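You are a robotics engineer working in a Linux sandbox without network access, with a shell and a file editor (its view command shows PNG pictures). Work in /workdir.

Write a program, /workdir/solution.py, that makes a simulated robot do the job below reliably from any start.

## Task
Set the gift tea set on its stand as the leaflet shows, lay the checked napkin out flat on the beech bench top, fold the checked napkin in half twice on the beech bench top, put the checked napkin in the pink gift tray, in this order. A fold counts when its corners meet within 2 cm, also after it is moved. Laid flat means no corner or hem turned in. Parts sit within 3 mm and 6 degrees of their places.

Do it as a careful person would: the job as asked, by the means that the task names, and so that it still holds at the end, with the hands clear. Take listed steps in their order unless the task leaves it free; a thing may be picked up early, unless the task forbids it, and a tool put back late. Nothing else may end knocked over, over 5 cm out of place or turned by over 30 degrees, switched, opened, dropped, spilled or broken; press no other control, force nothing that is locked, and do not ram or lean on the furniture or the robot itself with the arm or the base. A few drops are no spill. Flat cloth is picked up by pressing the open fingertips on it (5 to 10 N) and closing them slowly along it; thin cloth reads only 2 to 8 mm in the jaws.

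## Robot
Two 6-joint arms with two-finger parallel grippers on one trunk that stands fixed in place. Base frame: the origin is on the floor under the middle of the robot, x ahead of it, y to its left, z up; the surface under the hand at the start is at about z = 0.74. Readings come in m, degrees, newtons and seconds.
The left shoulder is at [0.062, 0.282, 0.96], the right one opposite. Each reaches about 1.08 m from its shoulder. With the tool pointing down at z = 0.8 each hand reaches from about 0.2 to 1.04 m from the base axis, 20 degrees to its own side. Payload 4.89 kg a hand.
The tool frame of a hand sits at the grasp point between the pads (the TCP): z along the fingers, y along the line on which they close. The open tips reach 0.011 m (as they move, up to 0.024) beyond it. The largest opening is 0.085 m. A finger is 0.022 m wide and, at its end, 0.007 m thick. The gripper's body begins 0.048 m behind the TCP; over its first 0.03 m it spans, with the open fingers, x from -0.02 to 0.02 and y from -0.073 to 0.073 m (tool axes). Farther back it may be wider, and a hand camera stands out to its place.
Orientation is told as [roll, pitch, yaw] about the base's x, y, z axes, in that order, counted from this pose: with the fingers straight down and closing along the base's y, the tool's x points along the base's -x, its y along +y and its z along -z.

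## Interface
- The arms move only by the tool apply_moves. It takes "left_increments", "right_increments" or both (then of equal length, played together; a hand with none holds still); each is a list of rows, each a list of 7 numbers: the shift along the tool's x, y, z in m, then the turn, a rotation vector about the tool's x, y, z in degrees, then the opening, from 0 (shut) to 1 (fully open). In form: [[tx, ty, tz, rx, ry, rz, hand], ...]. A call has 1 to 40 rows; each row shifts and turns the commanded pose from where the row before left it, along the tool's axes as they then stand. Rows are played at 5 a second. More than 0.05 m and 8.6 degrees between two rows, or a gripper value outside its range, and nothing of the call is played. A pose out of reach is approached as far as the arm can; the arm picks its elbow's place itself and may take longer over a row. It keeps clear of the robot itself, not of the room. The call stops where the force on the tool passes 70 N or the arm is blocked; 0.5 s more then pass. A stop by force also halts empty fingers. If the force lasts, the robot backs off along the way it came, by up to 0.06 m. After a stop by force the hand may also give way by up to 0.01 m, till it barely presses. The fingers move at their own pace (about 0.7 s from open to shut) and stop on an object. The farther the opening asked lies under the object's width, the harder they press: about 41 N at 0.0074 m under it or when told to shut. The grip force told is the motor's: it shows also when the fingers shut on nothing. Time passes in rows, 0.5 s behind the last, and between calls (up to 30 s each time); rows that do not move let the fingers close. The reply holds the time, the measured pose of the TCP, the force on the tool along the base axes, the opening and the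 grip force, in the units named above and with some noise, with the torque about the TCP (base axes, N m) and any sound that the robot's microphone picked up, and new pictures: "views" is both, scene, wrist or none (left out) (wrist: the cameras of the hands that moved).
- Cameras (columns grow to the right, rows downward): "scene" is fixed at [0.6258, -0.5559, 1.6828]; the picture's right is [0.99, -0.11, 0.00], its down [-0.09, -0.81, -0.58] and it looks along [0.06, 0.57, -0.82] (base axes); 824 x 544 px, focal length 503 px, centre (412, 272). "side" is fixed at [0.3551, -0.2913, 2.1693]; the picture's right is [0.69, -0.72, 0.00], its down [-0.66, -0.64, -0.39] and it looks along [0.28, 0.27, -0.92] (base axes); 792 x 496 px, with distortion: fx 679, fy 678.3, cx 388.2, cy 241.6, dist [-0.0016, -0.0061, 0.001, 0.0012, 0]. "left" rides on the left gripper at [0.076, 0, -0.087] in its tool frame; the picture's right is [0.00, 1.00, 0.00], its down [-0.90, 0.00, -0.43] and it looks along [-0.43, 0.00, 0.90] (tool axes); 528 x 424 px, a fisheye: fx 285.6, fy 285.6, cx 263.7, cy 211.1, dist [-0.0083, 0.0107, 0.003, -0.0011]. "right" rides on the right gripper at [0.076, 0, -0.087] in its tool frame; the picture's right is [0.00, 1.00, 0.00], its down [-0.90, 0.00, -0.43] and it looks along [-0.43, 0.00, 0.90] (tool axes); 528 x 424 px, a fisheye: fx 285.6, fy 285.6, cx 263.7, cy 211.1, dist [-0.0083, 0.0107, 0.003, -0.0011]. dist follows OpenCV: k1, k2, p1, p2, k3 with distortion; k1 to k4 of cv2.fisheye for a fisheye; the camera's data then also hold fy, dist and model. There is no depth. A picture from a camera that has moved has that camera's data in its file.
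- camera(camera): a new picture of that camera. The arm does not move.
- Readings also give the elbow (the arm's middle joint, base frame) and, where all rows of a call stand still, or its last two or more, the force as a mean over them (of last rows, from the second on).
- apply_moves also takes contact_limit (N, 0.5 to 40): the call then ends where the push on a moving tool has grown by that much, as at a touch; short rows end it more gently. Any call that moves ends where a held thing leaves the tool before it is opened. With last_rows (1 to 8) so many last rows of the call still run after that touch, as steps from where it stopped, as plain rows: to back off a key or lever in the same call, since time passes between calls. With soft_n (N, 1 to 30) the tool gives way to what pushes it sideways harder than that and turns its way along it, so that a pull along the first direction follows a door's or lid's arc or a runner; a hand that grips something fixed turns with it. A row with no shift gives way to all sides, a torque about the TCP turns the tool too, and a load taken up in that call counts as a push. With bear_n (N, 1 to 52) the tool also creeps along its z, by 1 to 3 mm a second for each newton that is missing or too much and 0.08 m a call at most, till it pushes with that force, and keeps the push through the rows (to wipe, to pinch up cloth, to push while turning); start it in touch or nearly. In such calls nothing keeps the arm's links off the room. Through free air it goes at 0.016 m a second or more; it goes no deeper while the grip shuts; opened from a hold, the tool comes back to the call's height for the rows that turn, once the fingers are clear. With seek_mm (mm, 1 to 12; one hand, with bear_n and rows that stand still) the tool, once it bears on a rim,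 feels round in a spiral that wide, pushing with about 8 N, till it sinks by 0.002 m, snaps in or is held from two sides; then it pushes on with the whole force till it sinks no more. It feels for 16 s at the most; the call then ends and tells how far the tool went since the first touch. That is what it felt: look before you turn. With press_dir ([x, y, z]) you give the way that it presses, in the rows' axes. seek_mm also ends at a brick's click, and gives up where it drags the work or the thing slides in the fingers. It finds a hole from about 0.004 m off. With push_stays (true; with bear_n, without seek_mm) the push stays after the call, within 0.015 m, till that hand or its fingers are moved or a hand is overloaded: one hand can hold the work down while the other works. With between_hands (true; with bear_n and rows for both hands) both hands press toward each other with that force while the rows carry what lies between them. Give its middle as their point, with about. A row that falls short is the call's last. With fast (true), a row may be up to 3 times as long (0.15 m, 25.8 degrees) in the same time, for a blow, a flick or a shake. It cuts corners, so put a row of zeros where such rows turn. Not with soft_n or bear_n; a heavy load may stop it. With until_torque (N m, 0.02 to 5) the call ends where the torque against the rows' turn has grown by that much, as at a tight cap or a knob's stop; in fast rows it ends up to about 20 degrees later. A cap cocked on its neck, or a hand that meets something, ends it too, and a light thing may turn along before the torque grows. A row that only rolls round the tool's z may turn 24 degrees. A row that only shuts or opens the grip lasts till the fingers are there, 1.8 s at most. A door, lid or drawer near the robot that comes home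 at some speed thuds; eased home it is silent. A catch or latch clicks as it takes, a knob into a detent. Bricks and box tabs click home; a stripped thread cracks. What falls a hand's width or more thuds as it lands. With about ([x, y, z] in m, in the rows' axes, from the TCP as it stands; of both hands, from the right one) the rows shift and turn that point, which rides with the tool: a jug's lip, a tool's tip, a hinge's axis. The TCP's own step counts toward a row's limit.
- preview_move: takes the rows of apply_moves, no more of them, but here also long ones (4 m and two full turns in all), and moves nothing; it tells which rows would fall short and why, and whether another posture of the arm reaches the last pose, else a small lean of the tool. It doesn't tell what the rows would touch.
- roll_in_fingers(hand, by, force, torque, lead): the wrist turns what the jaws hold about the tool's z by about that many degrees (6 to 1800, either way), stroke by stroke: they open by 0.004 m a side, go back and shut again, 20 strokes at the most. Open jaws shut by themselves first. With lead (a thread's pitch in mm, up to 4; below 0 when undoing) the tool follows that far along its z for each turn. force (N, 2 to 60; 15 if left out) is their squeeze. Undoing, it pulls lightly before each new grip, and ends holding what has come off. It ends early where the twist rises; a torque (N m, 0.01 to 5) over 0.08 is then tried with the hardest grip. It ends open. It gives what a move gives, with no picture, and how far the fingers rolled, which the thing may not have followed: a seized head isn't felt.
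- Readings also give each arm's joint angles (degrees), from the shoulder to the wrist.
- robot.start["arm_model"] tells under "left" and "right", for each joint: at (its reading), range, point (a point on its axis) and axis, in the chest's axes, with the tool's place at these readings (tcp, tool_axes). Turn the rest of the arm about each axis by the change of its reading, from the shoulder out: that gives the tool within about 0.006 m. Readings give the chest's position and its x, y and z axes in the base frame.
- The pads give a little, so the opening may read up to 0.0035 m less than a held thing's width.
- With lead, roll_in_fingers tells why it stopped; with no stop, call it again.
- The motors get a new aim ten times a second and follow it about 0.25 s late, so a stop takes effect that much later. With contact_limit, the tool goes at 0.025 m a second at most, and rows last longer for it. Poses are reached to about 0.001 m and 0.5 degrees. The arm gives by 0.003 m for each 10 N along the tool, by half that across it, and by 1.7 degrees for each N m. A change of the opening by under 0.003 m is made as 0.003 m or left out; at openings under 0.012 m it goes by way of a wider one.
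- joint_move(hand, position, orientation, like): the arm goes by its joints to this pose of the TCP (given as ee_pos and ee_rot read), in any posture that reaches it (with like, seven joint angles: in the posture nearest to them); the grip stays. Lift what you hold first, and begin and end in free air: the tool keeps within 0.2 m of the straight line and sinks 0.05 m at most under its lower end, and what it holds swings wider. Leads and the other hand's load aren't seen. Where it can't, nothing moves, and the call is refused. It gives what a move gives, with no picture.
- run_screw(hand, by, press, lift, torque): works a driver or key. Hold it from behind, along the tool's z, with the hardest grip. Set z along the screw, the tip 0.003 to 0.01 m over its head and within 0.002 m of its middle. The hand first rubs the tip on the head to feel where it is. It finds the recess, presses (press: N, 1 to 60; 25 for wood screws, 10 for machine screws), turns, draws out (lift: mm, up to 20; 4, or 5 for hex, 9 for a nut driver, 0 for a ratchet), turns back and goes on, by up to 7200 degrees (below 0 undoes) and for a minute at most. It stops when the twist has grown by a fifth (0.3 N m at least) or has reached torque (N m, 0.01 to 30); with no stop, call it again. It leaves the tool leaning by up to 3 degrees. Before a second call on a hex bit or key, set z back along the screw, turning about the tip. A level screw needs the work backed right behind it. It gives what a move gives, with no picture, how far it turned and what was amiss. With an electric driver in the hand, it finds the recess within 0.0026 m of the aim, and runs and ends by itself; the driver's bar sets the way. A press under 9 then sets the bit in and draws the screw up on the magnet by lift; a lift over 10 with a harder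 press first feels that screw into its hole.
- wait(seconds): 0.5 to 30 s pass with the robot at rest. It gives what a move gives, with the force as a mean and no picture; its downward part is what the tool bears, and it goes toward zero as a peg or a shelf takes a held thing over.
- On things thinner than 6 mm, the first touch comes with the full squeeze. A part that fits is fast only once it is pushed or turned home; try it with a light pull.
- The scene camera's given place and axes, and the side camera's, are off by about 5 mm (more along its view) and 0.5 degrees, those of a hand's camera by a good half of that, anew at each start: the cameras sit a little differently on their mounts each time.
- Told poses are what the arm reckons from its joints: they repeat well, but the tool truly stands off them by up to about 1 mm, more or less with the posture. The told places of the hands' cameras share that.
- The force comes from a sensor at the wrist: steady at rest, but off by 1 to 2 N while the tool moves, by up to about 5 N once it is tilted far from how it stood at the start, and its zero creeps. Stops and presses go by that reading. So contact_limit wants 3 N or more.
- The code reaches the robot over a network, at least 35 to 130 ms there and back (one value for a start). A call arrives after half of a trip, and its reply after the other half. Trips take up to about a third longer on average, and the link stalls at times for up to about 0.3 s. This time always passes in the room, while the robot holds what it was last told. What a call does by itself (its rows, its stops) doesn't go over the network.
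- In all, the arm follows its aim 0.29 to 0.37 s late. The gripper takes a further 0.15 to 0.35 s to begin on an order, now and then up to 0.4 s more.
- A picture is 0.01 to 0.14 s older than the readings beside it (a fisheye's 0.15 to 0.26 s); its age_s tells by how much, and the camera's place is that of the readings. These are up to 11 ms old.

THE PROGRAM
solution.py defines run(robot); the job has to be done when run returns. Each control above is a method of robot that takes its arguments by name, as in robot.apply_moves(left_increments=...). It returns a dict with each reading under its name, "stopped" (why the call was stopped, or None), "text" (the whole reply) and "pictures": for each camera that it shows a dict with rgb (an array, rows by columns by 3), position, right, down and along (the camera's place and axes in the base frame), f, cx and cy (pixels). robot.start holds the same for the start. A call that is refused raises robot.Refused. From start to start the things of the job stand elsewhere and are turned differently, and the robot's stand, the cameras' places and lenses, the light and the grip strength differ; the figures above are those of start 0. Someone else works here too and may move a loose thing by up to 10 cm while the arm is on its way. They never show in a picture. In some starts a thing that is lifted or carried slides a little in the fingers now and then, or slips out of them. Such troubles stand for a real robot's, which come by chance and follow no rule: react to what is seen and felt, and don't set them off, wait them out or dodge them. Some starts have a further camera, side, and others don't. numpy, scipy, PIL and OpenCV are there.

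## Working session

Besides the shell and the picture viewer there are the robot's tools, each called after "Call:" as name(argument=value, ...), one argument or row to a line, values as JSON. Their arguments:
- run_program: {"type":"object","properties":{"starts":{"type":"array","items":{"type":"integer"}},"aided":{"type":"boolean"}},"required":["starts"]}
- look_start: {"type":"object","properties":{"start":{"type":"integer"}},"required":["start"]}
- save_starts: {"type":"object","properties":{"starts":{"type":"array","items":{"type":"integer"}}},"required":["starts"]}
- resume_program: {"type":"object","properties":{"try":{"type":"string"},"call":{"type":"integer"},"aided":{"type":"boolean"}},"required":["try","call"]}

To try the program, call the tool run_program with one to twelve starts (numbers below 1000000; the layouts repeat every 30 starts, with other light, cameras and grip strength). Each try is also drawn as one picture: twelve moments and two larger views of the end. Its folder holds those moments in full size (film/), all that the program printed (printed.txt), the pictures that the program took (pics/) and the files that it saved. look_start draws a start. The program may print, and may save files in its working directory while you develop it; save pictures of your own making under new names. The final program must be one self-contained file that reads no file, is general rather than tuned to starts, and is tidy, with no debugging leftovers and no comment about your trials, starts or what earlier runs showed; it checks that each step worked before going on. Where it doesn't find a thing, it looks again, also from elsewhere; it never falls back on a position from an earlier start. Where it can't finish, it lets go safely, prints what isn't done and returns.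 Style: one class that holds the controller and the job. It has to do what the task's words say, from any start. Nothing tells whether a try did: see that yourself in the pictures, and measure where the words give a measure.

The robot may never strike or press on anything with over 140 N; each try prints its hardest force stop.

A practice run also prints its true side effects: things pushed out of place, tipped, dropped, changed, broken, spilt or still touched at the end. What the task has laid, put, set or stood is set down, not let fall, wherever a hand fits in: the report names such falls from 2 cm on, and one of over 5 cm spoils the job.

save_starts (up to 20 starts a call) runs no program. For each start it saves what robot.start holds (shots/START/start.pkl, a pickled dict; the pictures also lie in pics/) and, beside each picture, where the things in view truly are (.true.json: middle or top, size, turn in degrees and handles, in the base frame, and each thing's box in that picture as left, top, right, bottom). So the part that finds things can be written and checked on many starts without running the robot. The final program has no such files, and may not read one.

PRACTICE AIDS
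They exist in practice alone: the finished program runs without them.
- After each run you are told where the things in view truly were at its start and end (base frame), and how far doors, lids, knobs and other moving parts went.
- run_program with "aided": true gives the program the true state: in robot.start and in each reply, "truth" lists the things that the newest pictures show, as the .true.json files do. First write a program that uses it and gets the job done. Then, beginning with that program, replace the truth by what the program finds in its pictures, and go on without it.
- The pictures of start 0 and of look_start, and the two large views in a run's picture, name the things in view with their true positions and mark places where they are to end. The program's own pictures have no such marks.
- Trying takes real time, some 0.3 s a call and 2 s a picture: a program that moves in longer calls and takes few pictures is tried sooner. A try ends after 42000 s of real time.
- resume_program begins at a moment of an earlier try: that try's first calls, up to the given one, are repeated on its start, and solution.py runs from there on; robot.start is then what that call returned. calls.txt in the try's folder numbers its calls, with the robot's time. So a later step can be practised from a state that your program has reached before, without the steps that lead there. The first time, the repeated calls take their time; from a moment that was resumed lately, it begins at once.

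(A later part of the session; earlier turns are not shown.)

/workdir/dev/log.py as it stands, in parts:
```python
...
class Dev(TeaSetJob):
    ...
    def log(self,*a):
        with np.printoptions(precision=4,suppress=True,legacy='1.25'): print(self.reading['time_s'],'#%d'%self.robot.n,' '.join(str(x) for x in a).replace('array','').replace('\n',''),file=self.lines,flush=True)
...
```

Call:
run_program(
  starts=[0,2,5,7,9,12,13,16,19,22,24,28],
  aided=true,
)

```text
start 0: the program ran to its end; ended at 406 s after 170 calls; force stops 0; side effects: ts tray was pushed out of place; picture: runs/045_start0/film.png
truly, at the start (base frame, m): tea set stand middle [0.565, 0.295, 0.747], turned -86.0 degrees; gift teapot middle [0.808, 0.175, 0.757], turned 9.0 degrees; coiled teapot lid middle [0.752, 0.293, 0.759], turned -90.0 degrees; gift teacup middle [0.757, 0.474, 0.756], turned 49.0 degrees; gift teacup middle [0.673, 0.411, 0.764], turned -32.0 degrees; gift teacup middle [0.68, 0.241, 0.764], turned -102.0 degrees; gift teacup middle [0.789, 0.416, 0.764], turned 83.0 degrees; checked napkin middle [0.654, 0.094, 0.761], its own corners [[0.59, 0.073, 0.74], [0.684, 0.013, 0.745], [0.765, 0.105, 0.741], [0.559, 0.181, 0.741]], 34% lying open; beech bench top top [0.83, 0.245, 0.74], turned -90.0 degrees; tray top [0.625, -0.258, 0.744], turned -87.0 degrees; pink gift tray middle [0.625, -0.258, 0.751], turned -87.0 degrees; board of tea things middle [0.72, 0.345, 0.746], turned -90.0 degrees
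truly, at the end (base frame, m): tea set stand middle [0.565, 0.295, 0.747], turned -86.0 degrees; gift teapot middle [0.83, 0.194, 0.756], turned 11.0 degrees; coiled teapot lid middle [0.752, 0.293, 0.759], turned -90.0 degrees; gift teacup middle [0.757, 0.474, 0.756], turned 49.0 degrees; gift teacup middle [0.673, 0.411, 0.764], turned -32.0 degrees; gift teacup middle [0.68, 0.241, 0.764], turned -102.0 degrees; gift teacup middle [0.789, 0.416, 0.764], turned 83.0 degrees; checked napkin middle [0.828, -0.274, 0.755], its own corners [[0.933, -0.191, 0.767], [0.736, -0.241, 0.742], [0.755, -0.214, 0.743], [0.929, -0.188, 0.751]], 35% lying open; beech bench top top [0.83, 0.245, 0.74], turned -90.0 degrees; tray top [0.886, -0.249, 0.744], turned -90.0 degrees; pink gift tray middle [0.886, -0.249, 0.751], turned -90.0 degrees; board of tea things middle [0.72, 0.345, 0.746], turned -90.0 degrees
Trouble("the napkin's edges do not meet")

start 2: the program ran to its end; ended at 414 s after 164 calls; force stops 0; side effects: none; picture: runs/045_start2/film.png
truly, at the start (base frame, m): tea set stand middle [0.374, 0.34, 0.747], turned 99.0 degrees; gift teapot middle [0.643, 0.269, 0.777], turned -91.0 degrees; coiled teapot lid middle [0.614, 0.198, 0.759], turned -86.0 degrees; gift teacup middle [0.528, 0.294, 0.764], turned 89.0 degrees; gift teacup middle [0.592, 0.355, 0.764], turned -99.0 degrees; gift teacup middle [0.544, 0.217, 0.764], turned -86.0 degrees; gift teacup middle [0.569, 0.121, 0.758], turned 29.0 degrees; checked napkin middle [0.611, -0.058, 0.757], its own corners [[0.561, -0.061, 0.741], [0.651, -0.089, 0.741], [0.717, -0.043, 0.741], [0.518, 0.034, 0.741]], 31% lying open; beech bench top top [0.68, 0.145, 0.74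], turned -90.0 degrees; tray top [0.445, -0.334, 0.744], turned -85.0 degrees; board of tea things middle [0.578, 0.248, 0.746], turned -86.0 degrees; pink gift tray middle [0.445, -0.334, 0.751], turned -85.0 degrees; tea set leaflet middle [0.867, 0.093, 0.873], turned -80.0 degrees
truly, at the end (base frame, m): tea set stand middle [0.374, 0.34, 0.747], turned 99.0 degrees; gift teapot middle [0.643, 0.269, 0.777], turned -91.0 degrees; coiled teapot lid middle [0.614, 0.198, 0.759], turned -86.0 degrees; gift teacup middle [0.528, 0.294, 0.764], turned 89.0 degrees; gift teacup middle [0.592, 0.355, 0.764], turned -99.0 degrees; gift teacup middle [0.544, 0.217, 0.764], turned -86.0 degrees; gift teacup middle [0.569, 0.121, 0.758], turned 29.0 degrees; checked napkin middle [0.407, -0.352, 0.757], its own corners [[0.512, -0.283, 0.757], [0.498, -0.277, 0.745], [0.471, -0.406, 0.748], [0.456, -0.42, 0.748]], 29% lying open; beech bench top top [0.68, 0.145, 0.74], turned -90.0 degrees; tray top [0.447, -0.335, 0.744], turned -90.0 degrees; pink gift tray middle [0.447, -0.335, 0.751], turned -90.0 degrees; board of tea things middle [0.578, 0.248, 0.746], turned -86.0 degrees
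Trouble("the napkin's edges do not meet")

start 5: the program ran to its end; ended at 625 s after 298 calls; force stops 0; side effects: ts napkin on the floor; ts tray was pushed out of place; picture: runs/045_start5/film.png
truly, at the start (base frame, m): tea set stand middle [0.555, 0.318, 0.747], turned 87.0 degrees; gift teapot middle [0.745, 0.33, 0.777], turned -89.0 degrees; coiled teapot lid middle [0.747, 0.245, 0.759], turned -89.0 degrees; gift teacup middle [0.758, 0.402, 0.764], turned 76.0 degrees; gift teacup middle [0.674, 0.195, 0.764], turned 164.0 degrees; gift teacup middle [0.82, 0.197, 0.753], turned -83.0 degrees; gift teacup middle [0.657, 0.271, 0.764], turned 132.0 degrees; checked napkin middle [0.707, 0.057, 0.757], its own corners [[0.641, 0.071, 0.741], [0.734, 0.02, 0.746], [0.813, 0.009, 0.741], [0.649, 0.175, 0.741]], 32% lying open; beech bench top top [0.83, 0.195, 0.74], turned -90.0 degrees; tray top [0.643, -0.186, 0.744], turned -101.0 degrees; board of tea things middle [0.714, 0.296, 0.746], turned -89.0 degrees; pink gift tray middle [0.643, -0.186, 0.751], turned -101.0 degrees
truly, at the end (base frame, m): tea set stand middle [0.555, 0.318, 0.747], turned 87.0 degrees; gift teapot middle [0.745, 0.33, 0.777], turned -89.0 degrees; coiled teapot lid middle [0.747, 0.245, 0.759], turned -89.0 degrees; gift teacup middle [0.758, 0.402, 0.764], turned 76.0 degrees; gift teacup middle [0.674, 0.195, 0.764], turned 164.0 degrees; gift teacup middle [0.82, 0.197, 0.753], turned -83.0 degrees; gift teacup middle [0.657, 0.271, 0.764], turned 132.0 degrees; checked napkin middle [0.444, -0.184, 0.01], its own corners [[0.366, -0.102, 0.001], [0.505, -0.135, 0.004], [0.502, -0.299, 0.007], [0.497, -0.107, 0.001]], 32% lying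 open; beech bench top top [0.83, 0.195, 0.74], turned -90.0 degrees; tray top [0.854, -0.296, 0.744], turned -90.0 degrees; board of tea things middle [0.714, 0.296, 0.746], turned -89.0 degrees
Trouble('the napkin could not be laid flat')

start 7: the program ran to its end; ended at 814 s after 341 calls; force stops 0; side effects: ts tray was pushed out of place; picture: runs/045_start7/film.png
truly, at the start (base frame, m): tea set stand middle [0.527, 0.438, 0.747], turned -99.0 degrees; gift teapot middle [0.864, 0.465, 0.761], turned -101.0 degrees; coiled teapot lid middle [0.826, 0.341, 0.748], turned -32.0 degrees; gift teacup middle [0.637, 0.512, 0.757], turned 57.0 degrees; gift teacup middle [0.789, 0.286, 0.764], turned 132.0 degrees; gift teacup middle [0.669, 0.371, 0.764], turned -177.0 degrees; gift teacup middle [0.745, 0.34, 0.764], turned -179.0 degrees; checked napkin middle [0.661, 0.104, 0.758], its own corners [[0.612, 0.091, 0.743], [0.716, 0.054, 0.741], [0.759, 0.141, 0.741], [0.572, 0.182, 0.741]], 27% lying open; beech bench top top [0.83, 0.295, 0.74], turned -90.0 degrees; tray top [0.655, -0.167, 0.744], turned -84.0 degrees; pink gift tray middle [0.655, -0.167, 0.751], turned -84.0 degrees; board of tea things middle [0.72, 0.395, 0.746], turned -90.0 degrees
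truly, at the end (base frame, m): tea set stand middle [0.527, 0.438, 0.747], turned -99.0 degrees; gift teapot middle [0.864, 0.465, 0.761], turned -101.0 degrees; coiled teapot lid middle [0.826, 0.341, 0.748], turned -32.0 degrees; gift teacup middle [0.637, 0.512, 0.757], turned 57.0 degrees; gift teacup middle [0.789, 0.286, 0.764], turned 132.0 degrees; gift teacup middle [0.669, 0.371, 0.764], turned -177.0 degrees; gift teacup middle [0.745, 0.34, 0.764], turned -179.0 degrees; checked napkin middle [0.888, -0.144, 0.752], its own corners [[0.987, -0.253, 0.762], [0.893, -0.058, 0.74], [0.919, -0.087, 0.757], [0.977, -0.251, 0.748]], 43% lying open; beech bench top top [0.83, 0.295, 0.74], turned -90.0 degrees; tray top [0.915, -0.198, 0.744], turned -90.0 degrees; pink gift tray middle [0.915, -0.198, 0.751], turned -90.0 degrees; board of tea things middle [0.72, 0.395, 0.746], turned -90.0 degrees
Trouble('the right hand fell short of its place')

start 9: the program ran to its end; ended at 402 s after 174 calls; force stops 0; side effects: ts tray was pushed out of place; picture: runs/045_start9/film.png
truly, at the start (base frame, m): tea set stand middle [0.433, 0.153, 0.747], turned 115.0 degrees; gift teapot middle [0.682, 0.272, 0.777], turned 20.0 degrees; coiled teapot lid middle [0.652, 0.143, 0.759], turned -90.0 degrees; gift teacup middle [0.555, 0.306, 0.764], turned -30.0 degrees; gift teacup middle [0.584, 0.225, 0.764], turned -90.0 degrees; gift teacup middle [0.584, 0.167, 0.764], turned -90.0 degrees; gift teacup middle [0.618, 0.065, 0.757], turned 177.0 degrees; checked napkin middle [0.648, -0.046, 0.759], its own corners [[0.584, -0.036, 0.741], [0.679, -0.082, 0.75], [0.748, -0.087, 0.741], [0.585, 0.063, 0.741]], 29% lying open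; beech bench top top [0.73, 0.095, 0.74], turned -90.0 degrees; tray top [0.523, -0.307, 0.744], turned -82.0 degrees; board of tea things middle [0.62, 0.195, 0.746], turned -90.0 degrees; pink gift tray middle [0.523, -0.307, 0.751], turned -82.0 degrees; tea set leaflet middle [0.954, 0.068, 0.873], turned -94.0 degrees
truly, at the end (base frame, m): tea set stand middle [0.433, 0.153, 0.747], turned 115.0 degrees; gift teapot middle [0.682, 0.272, 0.777], turned 20.0 degrees; coiled teapot lid middle [0.652, 0.143, 0.759], turned -90.0 degrees; gift teacup middle [0.555, 0.306, 0.764], turned -30.0 degrees; gift teacup middle [0.584, 0.225, 0.764], turned -90.0 degrees; gift teacup middle [0.584, 0.167, 0.764], turned -90.0 degrees; gift teacup middle [0.634, 0.051, 0.751], turned -146.0 degrees; checked napkin middle [0.772, -0.432, 0.753], its own corners [[0.862, -0.341, 0.745], [0.742, -0.394, 0.745], [0.761, -0.406, 0.745], [0.863, -0.341, 0.745]], 35% lying open; beech bench top top [0.73, 0.095, 0.74], turned -90.0 degrees; tray top [0.804, -0.4, 0.744], turned -90.0 degrees; pink gift tray middle [0.804, -0.4, 0.751], turned -90.0 degrees; board of tea things middle [0.62, 0.195, 0.746], turned -90.0 degrees
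Trouble("the napkin's edges do not meet")

start 12: the program ran to its end; ended at 430 s after 179 calls; force stops 0; side effects: none; picture: runs/045_start12/film.png
truly, at the start (base frame, m): tea set stand middle [0.547, 0.147, 0.747], turned -104.0 degrees; gift teapot middle [0.753, 0.351, 0.777], turned 124.0 degrees; coiled teapot lid middle [0.752, 0.193, 0.759], turned -90.0 degrees; gift teacup middle [0.803, 0.241, 0.757], turned -79.0 degrees; gift teacup middle [0.758, 0.135, 0.764], turned 138.0 degrees; gift teacup middle [0.728, 0.274, 0.764], turned -120.0 degrees; gift teacup middle [0.692, 0.166, 0.764], turned 8.0 degrees; checked napkin middle [0.677, -0.032, 0.755], its own corners [[0.608, -0.026, 0.741], [0.711, -0.066, 0.745], [0.758, -0.066, 0.741], [0.616, 0.077, 0.741]], 30% lying open; beech bench top top [0.83, 0.145, 0.74], turned -90.0 degrees; tray top [0.601, -0.352, 0.744], turned -88.0 degrees; pink gift tray middle [0.601, -0.352, 0.751], turned -88.0 degrees
truly, at the end (base frame, m): tea set stand middle [0.547, 0.147, 0.747], turned -104.0 degrees; gift teapot middle [0.753, 0.351, 0.777], turned 124.0 degrees; coiled teapot lid middle [0.752, 0.193, 0.759], turned -90.0 degrees; gift teacup middle [0.803, 0.241, 0.757], turned -79.0 degrees; gift teacup middle [0.758, 0.135, 0.764], turned 138.0 degrees; gift teacup middle [0.728, 0.274, 0.764], turned -120.0 degrees; gift teacup middle [0.692, 0.166, 0.764], turned 8.0 degrees; checked napkin middle [0.589, -0.356, 0.749], its own corners [[0.654, -0.291, 0.75], [0.648, -0.306, 0.745], [0.66, -0.315, 0.754], [0.647, -0.303, 0.761]], 24% lying open; beech bench top top [0.83, 0.145, 0.74], turned -90.0 degrees; tray top [0.6, -0.354, 0.744], turned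 -88.0 degrees; pink gift tray middle [0.6, -0.354, 0.751], turned -88.0 degrees; board of tea things middle [0.72, 0.245, 0.746], turned -90.0 degrees

start 13: the program ran to its end; ended at 779 s after 328 calls; force stops 0; side effects: ts tray was pushed out of place; picture: runs/045_start13/film.png
truly, at the start (base frame, m): tea set stand middle [0.565, 0.292, 0.747], turned -94.0 degrees; gift teapot middle [0.672, 0.179, 0.777], turned 79.0 degrees; coiled teapot lid middle [0.754, 0.228, 0.759], turned -94.0 degrees; gift teacup middle [0.738, 0.177, 0.764], turned 163.0 degrees; gift teacup middle [0.725, 0.318, 0.764], turned 24.0 degrees; gift teacup middle [0.648, 0.375, 0.758], turned -58.0 degrees; gift teacup middle [0.721, 0.396, 0.764], turned 40.0 degrees; checked napkin middle [0.717, -0.012, 0.759], its own corners [[0.619, -0.032, 0.741], [0.752, -0.046, 0.742], [0.805, -0.031, 0.741], [0.642, 0.077, 0.741]], 30% lying open; beech bench top top [0.83, 0.195, 0.74], turned -90.0 degrees; tray top [0.587, -0.202, 0.744], turned -95.0 degrees; pink gift tray middle [0.587, -0.202, 0.751], turned -95.0 degrees; board of tea things middle [0.725, 0.282, 0.746], turned -94.0 degrees
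truly, at the end (base frame, m): tea set stand middle [0.565, 0.292, 0.747], turned -94.0 degrees; gift teapot middle [0.672, 0.179, 0.777], turned 79.0 degrees; coiled teapot lid middle [0.754, 0.228, 0.759], turned -94.0 degrees; gift teacup middle [0.738, 0.177, 0.764], turned 163.0 degrees; gift teacup middle [0.725, 0.318, 0.764], turned 24.0 degrees; gift teacup middle [0.648, 0.375, 0.758], turned -58.0 degrees; gift teacup middle [0.721, 0.396, 0.764], turned 40.0 degrees; checked napkin middle [0.649, -0.059, 0.741], its own corners [[0.51, 0.088, 0.741], [0.793, 0.075, 0.741], [0.782, -0.204, 0.75], [0.514, -0.194, 0.751]], 98% lying open; beech bench top top [0.83, 0.195, 0.74], turned -90.0 degrees; tray top [1.004, -0.298, 0.744], turned -90.0 degrees; board of tea things middle [0.725, 0.282, 0.746], turned -94.0 degrees; tea set leaflet middle [1.008, 0.141, 0.873], turned -95.0 degrees; pink gift tray middle [1.004, -0.298, 0.751], turned -90.0 degrees
Trouble('the napkin could not be laid flat')

start 16: the program ran to its end; ended at 349 s after 140 calls; force stops 0; side effects: ts tray was pushed out of place; picture: runs/045_start16/film.png
truly, at the start (base frame, m): tea set stand middle [0.399, 0.324, 0.747], turned -88.0 degrees; gift teapot middle [0.614, 0.462, 0.777], turned 117.0 degrees; coiled teapot lid middle [0.602, 0.293, 0.759], turned -90.0 degrees; gift teacup middle [0.584, 0.338, 0.764], turned -24.0 degrees; gift teacup middle [0.622, 0.202, 0.752], turned 9.0 degrees; gift teacup middle [0.488, 0.369, 0.758], turned -50.0 degrees; gift teacup middle [0.486, 0.228, 0.756], turned 150.0 degrees; checked napkin middle [0.603, 0.081, 0.758], its own corners [[0.526, 0.101, 0.747], [0.627, 0.052, 0.747], [0.699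, 0.033, 0.741], [0.562, 0.191, 0.741]], 28% lying open; beech bench top top [0.68, 0.245, 0.74], turned -90.0 degrees; tray top [0.458, -0.135, 0.744], turned -114.0 degrees; board of tea things middle [0.57, 0.345, 0.746], turned -90.0 degrees; tea set leaflet middle [0.849, 0.24, 0.873], turned -79.0 degrees; pink gift tray middle [0.458, -0.135, 0.751], turned -114.0 degrees
truly, at the end (base frame, m): tea set stand middle [0.399, 0.324, 0.747], turned -88.0 degrees; gift teapot middle [0.614, 0.462, 0.777], turned 117.0 degrees; coiled teapot lid middle [0.602, 0.293, 0.759], turned -90.0 degrees; gift teacup middle [0.584, 0.338, 0.764], turned -24.0 degrees; gift teacup middle [0.622, 0.202, 0.752], turned 9.0 degrees; gift teacup middle [0.488, 0.369, 0.758], turned -50.0 degrees; gift teacup middle [0.486, 0.228, 0.756], turned 150.0 degrees; checked napkin middle [0.442, -0.292, 0.752], its own corners [[0.516, -0.198, 0.755], [0.499, -0.321, 0.744], [0.513, -0.298, 0.746], [0.509, -0.206, 0.751]], 31% lying open; beech bench top top [0.68, 0.245, 0.74], turned -90.0 degrees; tray top [0.46, -0.257, 0.744], turned -90.0 degrees; board of tea things middle [0.57, 0.345, 0.746], turned -90.0 degrees; pink gift tray middle [0.46, -0.257, 0.751], turned -90.0 degrees
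Trouble("the napkin's edges do not meet")

start 19: the program ran to its end; ended at 373 s after 157 calls; force stops 0; side effects: ts tray was pushed out of place; picture: runs/045_start19/film.png
truly, at the start (base frame, m): tea set stand middle [0.37, 0.16, 0.747], turned -87.0 degrees; gift teapot middle [0.672, 0.07, 0.756], turned 71.0 degrees; coiled teapot lid middle [0.602, 0.143, 0.759], turned -90.0 degrees; gift teacup middle [0.601, 0.212, 0.764], turned -160.0 degrees; gift teacup middle [0.533, 0.206, 0.764], turned -1.0 degrees; gift teacup middle [0.651, 0.316, 0.758], turned -141.0 degrees; gift teacup middle [0.534, 0.142, 0.764], turned -44.0 degrees; checked napkin middle [0.527, -0.059, 0.76], its own corners [[0.471, -0.066, 0.741], [0.57, -0.075, 0.741], [0.639, -0.041, 0.741], [0.446, 0.038, 0.741]], 28% lying open; beech bench top top [0.68, 0.095, 0.74], turned -90.0 degrees; tray top [0.482, -0.384, 0.744], turned -82.0 degrees; board of tea things middle [0.57, 0.195, 0.746], turned -90.0 degrees; tea set leaflet middle [0.872, 0.0, 0.873], turned -104.0 degrees; pink gift tray middle [0.482, -0.384, 0.751], turned -82.0 degrees
truly, at the end (base frame, m): tea set stand middle [0.37, 0.16, 0.747], turned -87.0 degrees; gift teapot middle [0.673, 0.072, 0.756], turned 82.0 degrees; coiled teapot lid middle [0.602, 0.143, 0.759], turned -90.0 degrees; gift teacup middle [0.601, 0.212, 0.764], turned -160.0 degrees; gift teacup middle [0.533, 0.206, 0.764], turned -1.0 degrees; gift teacup middle [0.651, 0.316, 0.758], turned -141.0 degrees; gift teacup middle [0.534, 0.142, 0.764], turned -44.0 degrees; checked napkin middle [0.517, -0.188, 0.745], its own corners [[0.577, -0.114, 0.741], [0.559, -0.133, 0.74], [0.603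, -0.164, 0.741], [0.581, -0.115, 0.745]], 26% lying open; beech bench top top [0.68, 0.095, 0.74], turned -90.0 degrees; tray top [0.756, -0.399, 0.744], turned -90.0 degrees; tea set leaflet middle [0.872, 0.0, 0.873], turned -104.0 degrees; pink gift tray middle [0.756, -0.399, 0.751], turned -90.0 degrees; board of tea things middle [0.57, 0.195, 0.746], turned -90.0 degrees
Trouble('the napkin is not where it was seen')

start 22: the program ran to its end; ended at 411 s after 170 calls; force stops 0; side effects: none; picture: runs/045_start22/film.png
truly, at the start (base frame, m): tea set stand middle [0.372, 0.241, 0.747], turned -76.0 degrees; gift teapot middle [0.591, 0.231, 0.777], turned -86.0 degrees; coiled teapot lid middle [0.597, 0.146, 0.759], turned -86.0 degrees; gift teacup middle [0.496, 0.302, 0.764], turned -134.0 degrees; gift teacup middle [0.597, 0.085, 0.764], turned 23.0 degrees; gift teacup middle [0.6, 0.3, 0.764], turned -75.0 degrees; gift teacup middle [0.467, 0.138, 0.752], turned -78.0 degrees; checked napkin middle [0.54, -0.134, 0.76], its own corners [[0.451, -0.153, 0.746], [0.564, -0.163, 0.748], [0.617, -0.162, 0.741], [0.476, -0.044, 0.741]], 26% lying open; beech bench top top [0.68, 0.095, 0.74], turned -90.0 degrees; tray top [0.445, -0.364, 0.744], turned -109.0 degrees; board of tea things middle [0.561, 0.196, 0.746], turned -86.0 degrees; pink gift tray middle [0.445, -0.364, 0.751], turned -109.0 degrees; tea set leaflet middle [0.874, 0.099, 0.873], turned -89.0 degrees
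truly, at the end (base frame, m): tea set stand middle [0.372, 0.241, 0.747], turned -76.0 degrees; gift teapot middle [0.591, 0.231, 0.777], turned -86.0 degrees; coiled teapot lid middle [0.597, 0.146, 0.759], turned -86.0 degrees; gift teacup middle [0.496, 0.302, 0.764], turned -134.0 degrees; gift teacup middle [0.597, 0.085, 0.764], turned 23.0 degrees; gift teacup middle [0.6, 0.3, 0.764], turned -75.0 degrees; gift teacup middle [0.467, 0.138, 0.752], turned -78.0 degrees; checked napkin middle [0.433, -0.366, 0.753], its own corners [[0.517, -0.332, 0.745], [0.507, -0.331, 0.745], [0.508, -0.387, 0.745], [0.514, -0.327, 0.756]], 26% lying open; beech bench top top [0.68, 0.095, 0.74], turned -90.0 degrees; tray top [0.446, -0.363, 0.744], turned -109.0 degrees; pink gift tray middle [0.446, -0.363, 0.751], turned -109.0 degrees; board of tea things middle [0.561, 0.196, 0.746], turned -86.0 degrees

start 24: the program ran to its end; ended at 285 s after 118 calls; force stops 0; side effects: ts tray was pushed out of place; picture: runs/045_start24/film.png
truly, at the start (base frame, m): tea set stand middle [0.536, 0.322, 0.747], turned 58.0 degrees; gift teapot middle [0.759, 0.503, 0.758], turned 4.0 degrees; coiled teapot lid middle [0.752, 0.293, 0.759], turned -90.0 degrees; gift teacup middle [0.639, 0.463, 0.758], turned 51.0 degrees; gift teacup middle [0.743, 0.349, 0.764], turned 95.0 degrees; gift teacup middle [0.684, 0.41, 0.764], turned 173.0 degrees; gift teacup middle [0.739, 0.237, 0.764], turned -19.0 degrees; checked napkin middle [0.656, 0.107, 0.758], its own corners [[0.598, 0.101, 0.741], [0.677, 0.03, 0.743], [0.755, 0.092, 0.741], [0.591, 0.214, 0.741]], 29% lying open; beech bench top top [0.83, 0.245, 0.74], turned -90.0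 degrees; tray top [0.621, -0.122, 0.744], turned -100.0 degrees; pink gift tray middle [0.621, -0.122, 0.751], turned -100.0 degrees; board of tea things middle [0.72, 0.345, 0.746], turned -90.0 degrees
truly, at the end (base frame, m): tea set stand middle [0.536, 0.322, 0.747], turned 58.0 degrees; gift teapot middle [0.759, 0.503, 0.758], turned 4.0 degrees; coiled teapot lid middle [0.752, 0.293, 0.759], turned -90.0 degrees; gift teacup middle [0.639, 0.463, 0.758], turned 51.0 degrees; gift teacup middle [0.743, 0.349, 0.764], turned 95.0 degrees; gift teacup middle [0.684, 0.41, 0.764], turned 173.0 degrees; gift teacup middle [0.739, 0.237, 0.764], turned -19.0 degrees; checked napkin middle [0.667, -0.04, 0.745], its own corners [[0.741, 0.016, 0.743], [0.735, 0.015, 0.741], [0.732, 0.025, 0.742], [0.729, 0.029, 0.747]], 26% lying open; beech bench top top [0.83, 0.245, 0.74], turned -90.0 degrees; tray top [0.883, -0.251, 0.744], turned -90.0 degrees; pink gift tray middle [0.883, -0.251, 0.751], turned -90.0 degrees; board of tea things middle [0.72, 0.345, 0.746], turned -90.0 degrees; tea set leaflet middle [1.052, 0.262, 0.873], turned -79.0 degrees
Trouble('the napkin is not where it was seen')

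start 28: the program ran to its end; ended at 377 s after 150 calls; force stops 0; side effects: none; picture: runs/045_start28/film.png
truly, at the start (base frame, m): tea set stand middle [0.428, 0.209, 0.747], turned 63.0 degrees; gift teapot middle [0.673, 0.247, 0.777], turned 81.0 degrees; coiled teapot lid middle [0.652, 0.143, 0.759], turned -90.0 degrees; gift teacup middle [0.607, 0.299, 0.764], turned -57.0 degrees; gift teacup middle [0.565, 0.219, 0.764], turned 109.0 degrees; gift teacup middle [0.559, 0.102, 0.764], turned -131.0 degrees; gift teacup middle [0.68, 0.067, 0.757], turned -21.0 degrees; checked napkin middle [0.522, -0.105, 0.757], its own corners [[0.467, -0.111, 0.742], [0.541, -0.181, 0.742], [0.617, -0.102, 0.741], [0.444, -0.004, 0.741]], 28% lying open; beech bench top top [0.73, 0.095, 0.74], turned -90.0 degrees; tray top [0.522, -0.372, 0.744], turned -102.0 degrees; board of tea things middle [0.62, 0.195, 0.746], turned -90.0 degrees; pink gift tray middle [0.522, -0.372, 0.751], turned -102.0 degrees; tea set leaflet middle [0.928, -0.029, 0.873], turned -83.0 degrees
truly, at the end (base frame, m): tea set stand middle [0.428, 0.209, 0.747], turned 63.0 degrees; gift teapot middle [0.673, 0.247, 0.777], turned 81.0 degrees; coiled teapot lid middle [0.652, 0.143, 0.759], turned -90.0 degrees; gift teacup middle [0.607, 0.299, 0.764], turned -57.0 degrees; gift teacup middle [0.565, 0.219, 0.764], turned 109.0 degrees; gift teacup middle [0.559, 0.102, 0.764], turned -131.0 degrees; gift teacup middle [0.68, 0.067, 0.757], turned -21.0 degrees; checked napkin middle [0.504, -0.394, 0.751], its own corners [[0.591, -0.34, 0.763], [0.581, -0.337, 0.757], [0.58, -0.338, 0.745], [0.546, -0.445, 0.745]], 30% lying open; beech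 bench top top [0.73, 0.095, 0.74], turned -90.0 degrees; tray top [0.521, -0.392, 0.744], turned -90.0 degrees; pink gift tray middle [0.521, -0.392, 0.751], turned -90.0 degrees; board of tea things middle [0.62, 0.195, 0.746], turned -90.0 degrees
Trouble("the napkin's edges do not meet")
```

```bash
cd /workdir; cat > dev/nl.sh <<'E'
# digest of fold stages
for d in runs/$1_start*; do echo "== $d"; grep -E "NAP (flat|settled|second|pinched|hanging|loaded|end)|TROUBLE|folded|load " $d/log.txt | sed -n '/NAP flat/,$p' | sed -E 's/NAP ([a-z]+) \[\[.*\]\] /\1 /' | cut -c1-${2:-130}; done
E
sh dev/nl.sh 045
```

```text
== runs/045_start0
243.7 #107 flat [275, 280, 280, 282, 385, 404] 0.98
280.9 #119 shot 19 right look/see_napkin/see_folded ([[508, 78, 18], [513, -190, 15], [504, -200, 3], [506, 76, 5]], 0.51)
280.9 #119 folded (([0.2957, 0.1476, 0.2975, 0.1467]), ([0.0026, 0.0034, 0.0101, 0.0076]), 0.0023)
307.1 #129 settled [10, 11, 269, 273, 278, 282] 0.51
310.3 #131 shot 20 left look/see_napkin/see_folded ([[506, 84, 8], [509, -194, 11], [505, -198, 2], [506, 75, 3]], 0.51)
310.3 #131 folded (([0.2968, 0.1483, 0.2987, 0.1461]), ([0.0021, 0.0037, 0.0093, 0.0111]), 0.0021)
329.5 #139 hanging [7, 13, 15, 18, 22, 29] 0.08
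336.6 #142 second [7, 8, 12, 30, 32, 38] 0.25
342.8 #145 shot 23 left look/see_napkin/see_folded ([[574, 19, 9], [585, -16, 0], [581, 14, 1], [574, 14, 3]], 0.25)
342.8 #145 folded (([0.1471, 0.1487, 0.1535, 0.1599]), ([0.0034, 0.0121, 0.0042, 0.0094]), 0.0019)
373.7 #157 load 89.16523054790811 right [0.7071 0.7071 0.    ]
388.1 #163 pinched [16, 23, 29, 32, 39, 41] 0.24
395.5 #165 hanging [14, 37, 201, 211, 215, 225] 0.19
403.1 #168 loaded [17, 33, 176, 181, 200, 205] 0.35
405.9 #170 shot 27 right look/see_napkin/see_folded ([[933, -191, 27], [736, -241, 2], [755, -214, 3], [929, -188, 11]], 0.35)
405.9 #170 folded (([0.2779, 0.1557, 0.2161, 0.1333]), ([0.009 , 0.0336, 0.0117, 0.0036]), 0.0381)
405.9 #170 Traceback (most recent call last):  File "solution.py", line 1815, in run    try: main(j)         ~~~~^^^  File "soluti
== runs/045_start12
244.9 #106 flat [280, 282, 283, 285, 397, 402] 1.0
279.4 #118 shot 18 right look/see_napkin/see_folded ([[774, -47, 1], [762, -332, 8], [762, -332, 9], [772, -53, 11]], 0.51)
279.4 #118 folded (([0.2975, 0.1467, 0.2971, 0.1474]), ([0.0023, 0.0031, 0.0068, 0.0118]), 0.0016)
300.6 #127 settled [3, 4, 279, 282, 282, 284] 0.51
303.8 #129 shot 19 right look/see_napkin/see_folded ([[774, -47, 1], [762, -329, 2], [760, -331, 2], [777, -50, 1]], 0.51)
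303.8 #129 folded (([0.2974, 0.1463, 0.2965, 0.1479]), ([0.0034, 0.0024, 0.0117, 0.0122]), 0.0045)
322.0 #137 hanging [6, 7, 19, 21, 23, 24] 0.07
329.1 #140 second [1, 7, 8, 13, 19, 20] 0.25
337.0 #143 shot 22 right look/see_napkin/see_folded ([[736, -136, 3], [739, -142, 1], [745, -153, 3], [735, -136, 4]], 0.25)
337.0 #143 folded (([0.1432, 0.1371, 0.1538, 0.1489]), ([0.0065, 0.0011, 0.0145, 0.0036]), 0.005)
362.6 #154 load 1.1059436975941015 right [0.7071 0.7071 0.    ]
379.9 #160 pinched [10, 12, 15, 15, 19, 23] 0.22
387.5 #162 hanging [10, 13, 15, 16, 20, 23] 0.13
395.0 #165 loaded [16, 16, 17, 17, 18, 24] 0.24
401.6 #167 shot 26 right look/see_napkin/see_folded ([[979, -292, 10], [973, -306, 5], [984, -315, 14], [972, -303, 21]], 0.24)
401.6 #167 folded (([0.1435, 0.1433, 0.1492, 0.1383]), ([0.0095, 0.0017, 0.0067, 0.0054]), 0.0021)
430.1 #179 end [16, 17, 17, 18, 19, 25] 0.24
== runs/045_start13
367.8 #157 flat [279, 282, 283, 283, 390, 407] 0.99
403.2 #169 shot 27 right look/see_napkin/see_folded ([[500, -193, 5], [498, -186, 5], [499, 93, 18], [509, 89, 1]], 0.48)
403.2 #169 folded (([0.2927, 0.1491, 0.2981, 0.1369]), ([0.0045, 0.0052, 0.0083, 0.0051]), 0.0057)
429.9 #179 settled [6, 10, 279, 281, 282, 284] 0.48
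433.1 #181 shot 28 left look/see_napkin/see_folded ([[502, -190, 1], [497, -187, 1], [499, 94, 5], [508, 92, 1]], 0.48)
433.1 #181 folded (([0.2993, 0.1495, 0.2996, 0.1413]), ([0.0042, 0.0025, 0.0113, 0.011 ]), 0.006)
438.4 #184 TROUBLE the napkin is not where it was seen None
== runs/045_start16
176.7 #77 flat [278, 286, 289, 290, 396, 412] 0.98
211.7 #89 shot 18 right look/see_napkin/see_folded ([[651, 159, 8], [641, -107, 16], [667, -124, 1], [654, 155, 8]], 0.51)
211.7 #89 folded (([0.2984, 0.1465, 0.293 , 0.147 ]), ([0.0049, 0.0011, 0.0106, 0.0059]), 0.0026)
237.9 #99 settled [3, 11, 276, 278, 279, 281] 0.5
241.1 #101 shot 19 left look/see_napkin/see_folded ([[653, 157, 3], [657, -124, 8], [665, -122, 1], [653, 154, 2]], 0.5)
241.1 #101 folded (([0.2978, 0.1466, 0.2939, 0.1489]), ([0.0048, 0.0011, 0.0133, 0.0089]), 0.0025)
269.9 #110 hanging [4, 18, 19, 21, 34, 38] 0.07
276.9 #113 second [4, 9, 12, 21, 25, 28] 0.25
283.6 #116 shot 22 right look/see_napkin/see_folded ([[584, 51, 4], [582, 23, 1], [592, 42, 1], [586, 48, 4]], 0.25)
283.6 #116 folded (([0.146 , 0.1383, 0.1567, 0.1527]), ([0.0122, 0.0066, 0.014 , 0.0035]), 0.003)
314.2 #127 load 2.32481799577462 right [0.7071 0.7071 0.    ]
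331.1 #133 pinched [4, 21, 26, 29, 36, 38] 0.24
338.7 #135 hanging [4, 27, 214, 218, 222, 225] 0.23
346.2 #138 loaded [11, 27, 92, 100, 116, 125] 0.31
349.0 #140 shot 26 right look/see_napkin/see_folded ([[516, -198, 15], [499, -321, 4], [513, -298, 6], [509, -206, 11]], 0.31)
349.0 #140 folded (([0.1421, 0.173 , 0.1573, 0.2064]), ([0.0119, 0.0006, 0.0034, 0.0153]), 0.0084)
349.0 #140 Traceback (most recent call last):  File "solution.py", line 1815, in run    try: main(j)         ~~~~^^^  File "soluti
== runs/045_start19
230.7 #103 flat [278, 283, 284, 284, 395, 404] 0.98
265.5 #115 shot 18 right look/see_napkin/see_folded ([[617, -27, 1], [613, -307, 10], [621, -306, 12], [609, -30, 12]], 0.5)
265.5 #115 folded (([0.2983, 0.1466, 0.2958, 0.1467]), ([0.0038, 0.0038, 0.0056, 0.0107]), 0.0027)
296.9 #126 settled [4, 8, 278, 278, 282, 282] 0.5
300.2 #128 shot 19 right look/see_napkin/see_folded ([[614, -29, 1], [613, -307, 5], [621, -307, 6], [613, -25, 1]], 0.5)
300.2 #128 folded (([0.3001, 0.1475, 0.2938, 0.1457]), ([0.0034, 0.0044, 0.0092, 0.0102]), 0.0025)
318.5 #136 hanging [17, 21, 32, 32, 35, 40] 0.08
325.6 #139 second [6, 26, 29, 54, 54, 56] 0.26
330.8 #142 shot 22 left look/see_napkin/see_folded ([[577, -114, 1], [559, -133, 0], [603, -164, 1], [581, -115, 5]], 0.26)
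330.8 #142 folded (([0.1533, 0.1472, 0.1724, 0.1495]), ([0.0076, 0.0099, 0.0286, 0.004 ]), 0.0079)
367.4 #155 load 5.129925870599359 right [0.6983 0.7158 0.    ]
373.3 #157 Traceback (most recent call last):  File "solution.py", line 1815, in run    try: main(j)         ~~~~^^^  File "soluti
== runs/045_start2
234.7 #99 flat [276, 276, 280, 289, 389, 403] 0.97
268.9 #111 shot 20 right look/see_napkin/see_folded ([[623, 48, 22], [640, 50, 1], [630, -223, 3], [629, -225, 4]], 0.5)
268.9 #111 folded (([0.2978, 0.1464, 0.2932, 0.1447]), ([0.0057, 0.0018, 0.008 , 0.0113]), 0.0028)
300.2 #122 settled [3, 8, 273, 276, 278, 281] 0.51
303.4 #124 shot 21 right look/see_napkin/see_folded ([[634, 55, 7], [636, 50, 1], [630, -223, 2], [629, -226, 2]], 0.51)
303.4 #124 folded (([0.2959, 0.1465, 0.2977, 0.1452]), ([0.0045, 0.0013, 0.0109, 0.0096]), 0.0028)
327.8 #132 hanging [10, 16, 20, 23, 28, 29] 0.1
334.7 #135 second [6, 10, 11, 15, 16, 17] 0.25
348.5 #139 shot 24 left look/see_napkin/see_folded ([[577, -25, 7], [568, -27, 2], [583, -32, 1], [581, -38, 1]], 0.25)
348.5 #139 folded (([0.1414, 0.1551, 0.1578, 0.1441]), ([0.0102, 0.0027, 0.0133, 0.0034]), 0.0031)
380.9 #151 load 4.171142179418153 right [0.7071 0.7071 0.    ]
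396.1 #157 pinched [5, 14, 16, 27, 33, 33] 0.23
403.9 #159 hanging [5, 19, 201, 201, 216, 216] 0.2
411.4 #162 loaded [19, 21, 130, 132, 148, 149] 0.29
414.2 #164 shot 28 right look/see_napkin/see_folded ([[512, -283, 17], [498, -277, 5], [471, -406, 8], [456, -420, 8]], 0.29)
414.2 #164 folded (([0.0764, 0.2104, 0.2026, 0.2181]), ([0.0022, 0.0144, 0.0215, 0.0246]), 0.0345)
414.2 #164 Traceback (most recent call last):  File "solution.py", line 1815, in run    try: main(j)         ~~~~^^^  File "soluti
== runs/045_start22
209.9 #93 flat [280, 285, 286, 289, 402, 405] 0.98
244.8 #105 shot 17 right look/see_napkin/see_folded ([[635, -8, 1], [633, -286, 11], [625, -291, 8], [618, -25, 17]], 0.51)
244.8 #105 folded (([0.2977, 0.1474, 0.2923, 0.1443]), ([0.0019, 0.0058, 0.0054, 0.0098]), 0.003)
277.1 #116 settled [1, 8, 272, 273, 279, 280] 0.5
280.5 #118 shot 18 right look/see_napkin/see_folded ([[633, -11, 1], [632, -283, 2], [629, -290, 4], [633, -10, 1]], 0.5)
280.5 #118 folded (([0.2979, 0.1462, 0.2936, 0.1438]), ([0.0029, 0.0039, 0.0115, 0.0125]), 0.0035)
303.7 #126 hanging [5, 8, 10, 23, 28, 32] 0.06
311.0 #129 second [7, 8, 9, 11, 12, 16] 0.25
316.5 #132 shot 21 left look/see_napkin/see_folded ([[580, -85, 1], [573, -87, 1], [577, -94, 1], [575, -82, 11]], 0.25)
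316.5 #132 folded (([0.1433, 0.1501, 0.1565, 0.1507]), ([0.0034, 0.0011, 0.0142, 0.0057]), 0.0037)
355.5 #145 load 1.5852187308353587 right [0.7071 0.7071 0.    ]
369.6 #151 pinched [8, 11, 14, 26, 29, 36] 0.25
377.5 #153 hanging [9, 11, 16, 207, 212, 222] 0.18
385.2 #156 loaded [10, 12, 14, 55, 56, 61] 0.25
388.1 #158 shot 25 right look/see_napkin/see_folded ([[504, -337, 5], [494, -339, 5], [514, -391, 5], [500, -333, 16]], 0.25)
388.1 #158 folded (([0.1301, 0.1604, 0.1541, 0.1533]), ([0.0138, 0.0041, 0.0015, 0.0141]), 0.0048)
410.6 #170 end [10, 12, 14, 56, 56, 61] 0.26
== runs/045_start24
146.5 #65 flat [280, 280, 288, 290, 395, 409] 0.97
183.2 #77 shot 14 right look/see_napkin/see_folded ([[785, 114, 6], [764, -151, 17], [786, -163, 3], [782, 116, 5]], 0.5)
183.2 #77 folded (([0.2931, 0.1447, 0.2983, 0.147 ]), ([0.0028, 0.0049, 0.013 , 0.0086]), 0.0038)
205.4 #86 settled [4, 13, 277, 278, 278, 279] 0.5
212.3 #89 shot 15 right look/see_napkin/see_folded ([[783, 113, 5], [781, -165, 12], [787, -164, 1], [780, 114, 3]], 0.5)
212.3 #89 folded (([0.2948, 0.1447, 0.2959, 0.1477]), ([0.0035, 0.0038, 0.0109, 0.0108]), 0.0026)
233.9 #98 hanging [11, 13, 21, 21, 26, 33] 0.07
241.0 #101 second [6, 7, 10, 13, 16, 18] 0.26
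247.3 #104 shot 18 left look/see_napkin/see_folded ([[741, 16, 3], [735, 15, 1], [732, 25, 2], [729, 29, 7]], 0.26)
247.3 #104 folded (([0.1408, 0.1518, 0.1582, 0.1515]), ([0.0128, 0.0036, 0.022 , 0.0061]), 0.0023)
279.2 #116 load 3.9712949388307606 right [0.7071 0.7071 0.    ]
285.2 #118 Traceback (most recent call last):  File "solution.py", line 1815, in run    try: main(j)         ~~~~^^^  File "soluti
== runs/045_start28
199.2 #86 flat [279, 280, 288, 289, 400, 404] 0.98
233.3 #98 shot 17 right look/see_napkin/see_folded ([[680, -12, 18], [680, -1, 10], [695, -280, 8], [665, -272, 14]], 0.51)
233.3 #98 folded (([0.2971, 0.1467, 0.2997, 0.1493]), ([0.0056, 0.0008, 0.0158, 0.007 ]), 0.0029)
256.8 #107 settled [7, 11, 272, 277, 279, 284] 0.5
264.8 #110 shot 18 right look/see_napkin/see_folded ([[686, -20, 16], [684, -15, 11], [707, -291, 7], [699, -299, 6]], 0.5)
264.8 #110 folded (([0.2946, 0.1462, 0.3018, 0.1498]), ([0.0048, 0.001 , 0.02  , 0.0065]), 0.0026)
290.2 #118 hanging [9, 9, 21, 28, 30, 37] 0.06
297.5 #121 second [4, 6, 15, 16, 19, 20] 0.26
302.9 #124 shot 21 left look/see_napkin/see_folded ([[628, -83, 19], [629, -82, 15], [634, -85, 1], [631, -90, 1]], 0.26)
302.9 #124 folded (([0.1521, 0.1499, 0.1538, 0.1525]), ([0.0047, 0.0037, 0.0117, 0.0035]), 0.0024)
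342.0 #137 load 0.044125992763674696 right [0.7071 0.7071 0.    ]
358.4 #143 pinched [12, 24, 31, 31, 45, 52] 0.24
366.1 #145 hanging [13, 23, 31, 193, 215, 223] 0.18
373.7 #148 loaded [12, 12, 21, 112, 114, 116] 0.3
376.6 #150 shot 25 right look/see_napkin/see_folded ([[591, -340, 23], [581, -337, 17], [580, -338, 5], [546, -445, 5]], 0.3)
376.6 #150 folded (([0.129 , 0.1538, 0.1831, 0.2054]), ([0.0016, 0.0085, 0.0025, 0.0334]), 0.0054)
376.6 #150 Traceback (most recent call last):  File "solution.py", line 1815, in run    try: main(j)         ~~~~^^^  File "soluti
== runs/045_start5
== runs/045_start7
418.9 #184 flat [281, 281, 283, 288, 393, 409] 0.98
457.4 #196 shot 30 right look/see_napkin/see_folded ([[536, -178, 1], [540, -173, 10], [515, 93, 15], [520, 100, 1]], 0.47)
457.4 #196 folded (([0.3006, 0.1413, 0.2882, 0.1444]), ([0.0135, 0.0058, 0.003 , 0.0059]), 0.0086)
483.9 #206 settled [7, 13, 275, 277, 278, 279] 0.48
487.2 #208 shot 31 left look/see_napkin/see_folded ([[538, -165, 1], [532, -168, 1], [502, 109, 10], [512, 109, 1]], 0.48)
487.2 #208 folded (([0.3013, 0.1404, 0.2934, 0.1446]), ([0.0093, 0.0027, 0.0063, 0.009 ]), 0.0066)
492.4 #211 TROUBLE the napkin is not where it was seen None
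653.3 #281 flat [280, 284, 285, 288, 398, 407] 0.98
686.5 #293 shot 45 right look/see_napkin/see_folded ([[780, -132, 8], [762, 134, 16], [790, 145, 4], [788, -133, 13]], 0.5)
686.5 #293 folded (([0.2963, 0.1475, 0.2954, 0.1457]), ([0.0036, 0.0024, 0.0071, 0.007 ]), 0.0027)
708.3 #302 settled [9, 23, 272, 273, 278, 279] 0.5
715.1 #305 shot 46 right look/see_napkin/see_folded ([[783, -115, 3], [787, 158, 10], [809, 163, 6], [791, -114, 6]], 0.5)
715.1 #305 folded (([0.2961, 0.1482, 0.2954, 0.1461]), ([0.0024, 0.0011, 0.012 , 0.0082]), 0.0055)
740.8 #314 hanging [19, 26, 33, 43, 45, 61] 0.11
748.0 #317 second [8, 21, 25, 41, 52, 53] 0.27
754.3 #320 shot 49 right look/see_napkin/see_folded ([[730, -69, 4], [681, -53, 0], [709, -83, 1], [728, -76, 8]], 0.27)
754.3 #320 folded (([0.1375, 0.1567, 0.1811, 0.1545]), ([0.0046, 0.0005, 0.0333, 0.0109]), 0.0026)
783.9 #331 load 2.5088879866627156 right [ 0.7071 -0.7071  0.    ]
798.3 #337 pinched [19, 28, 37, 38, 45, 51] 0.26
806.1 #339 hanging [19, 43, 208, 222, 225, 239] 0.16
813.8 #341 Traceback (most recent call last):  File "solution.py", line 1815, in run    try: main(j)         ~~~~^^^  File "soluti
== runs/045_start9
249.0 #111 flat [278, 280, 281, 282, 394, 399] 0.99
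283.1 #123 shot 19 right look/see_napkin/see_folded ([[672, -59, 1], [672, -340, 5], [677, -342, 6], [672, -62, 2]], 0.51)
283.1 #123 folded (([0.2971, 0.1471, 0.2939, 0.1466]), ([0.0017, 0.0042, 0.0067, 0.0096]), 0.0016)
304.1 #132 settled [3, 5, 275, 278, 279, 282] 0.51
307.3 #134 shot 20 right look/see_napkin/see_folded ([[672, -60, 1], [671, -338, 3], [673, -342, 2], [673, -63, 2]], 0.51)
307.3 #134 folded (([0.2985, 0.1456, 0.2952, 0.1472]), ([0.0014, 0.0038, 0.0101, 0.0118]), 0.0029)
325.1 #142 hanging [6, 12, 12, 16, 16, 21] 0.07
332.0 #145 second [4, 6, 10, 12, 16, 17] 0.26
337.1 #148 shot 23 left look/see_napkin/see_folded ([[635, -139, 1], [635, -151, 1], [638, -156, 1], [632, -141, 2]], 0.26)
337.1 #148 folded (([0.1427, 0.1501, 0.1508, 0.1483]), ([0.0035, 0.0009, 0.0121, 0.0015]), 0.0031)
371.6 #161 load 2.442703483119975 right [0.7071 0.7071 0.    ]
383.5 #167 pinched [2, 3, 30, 32, 33, 35] 0.25
391.3 #169 hanging [3, 18, 190, 191, 192, 194] 0.17
398.8 #172 loaded [1, 22, 120, 121, 131, 132] 0.35
401.5 #174 shot 27 right look/see_napkin/see_folded ([[862, -341, 5], [742, -394, 5], [761, -406, 5], [863, -341, 5]], 0.35)
401.5 #174 folded (([0.1619, 0.255 , 0.2175, 0.195 ]), ([0.0556, 0.0082, 0.0477, 0.0004]), 0.0758)
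401.5 #174 Traceback (most recent call last):  File "solution.py", line 1815, in run    try: main(j)         ~~~~^^^  File "soluti
```

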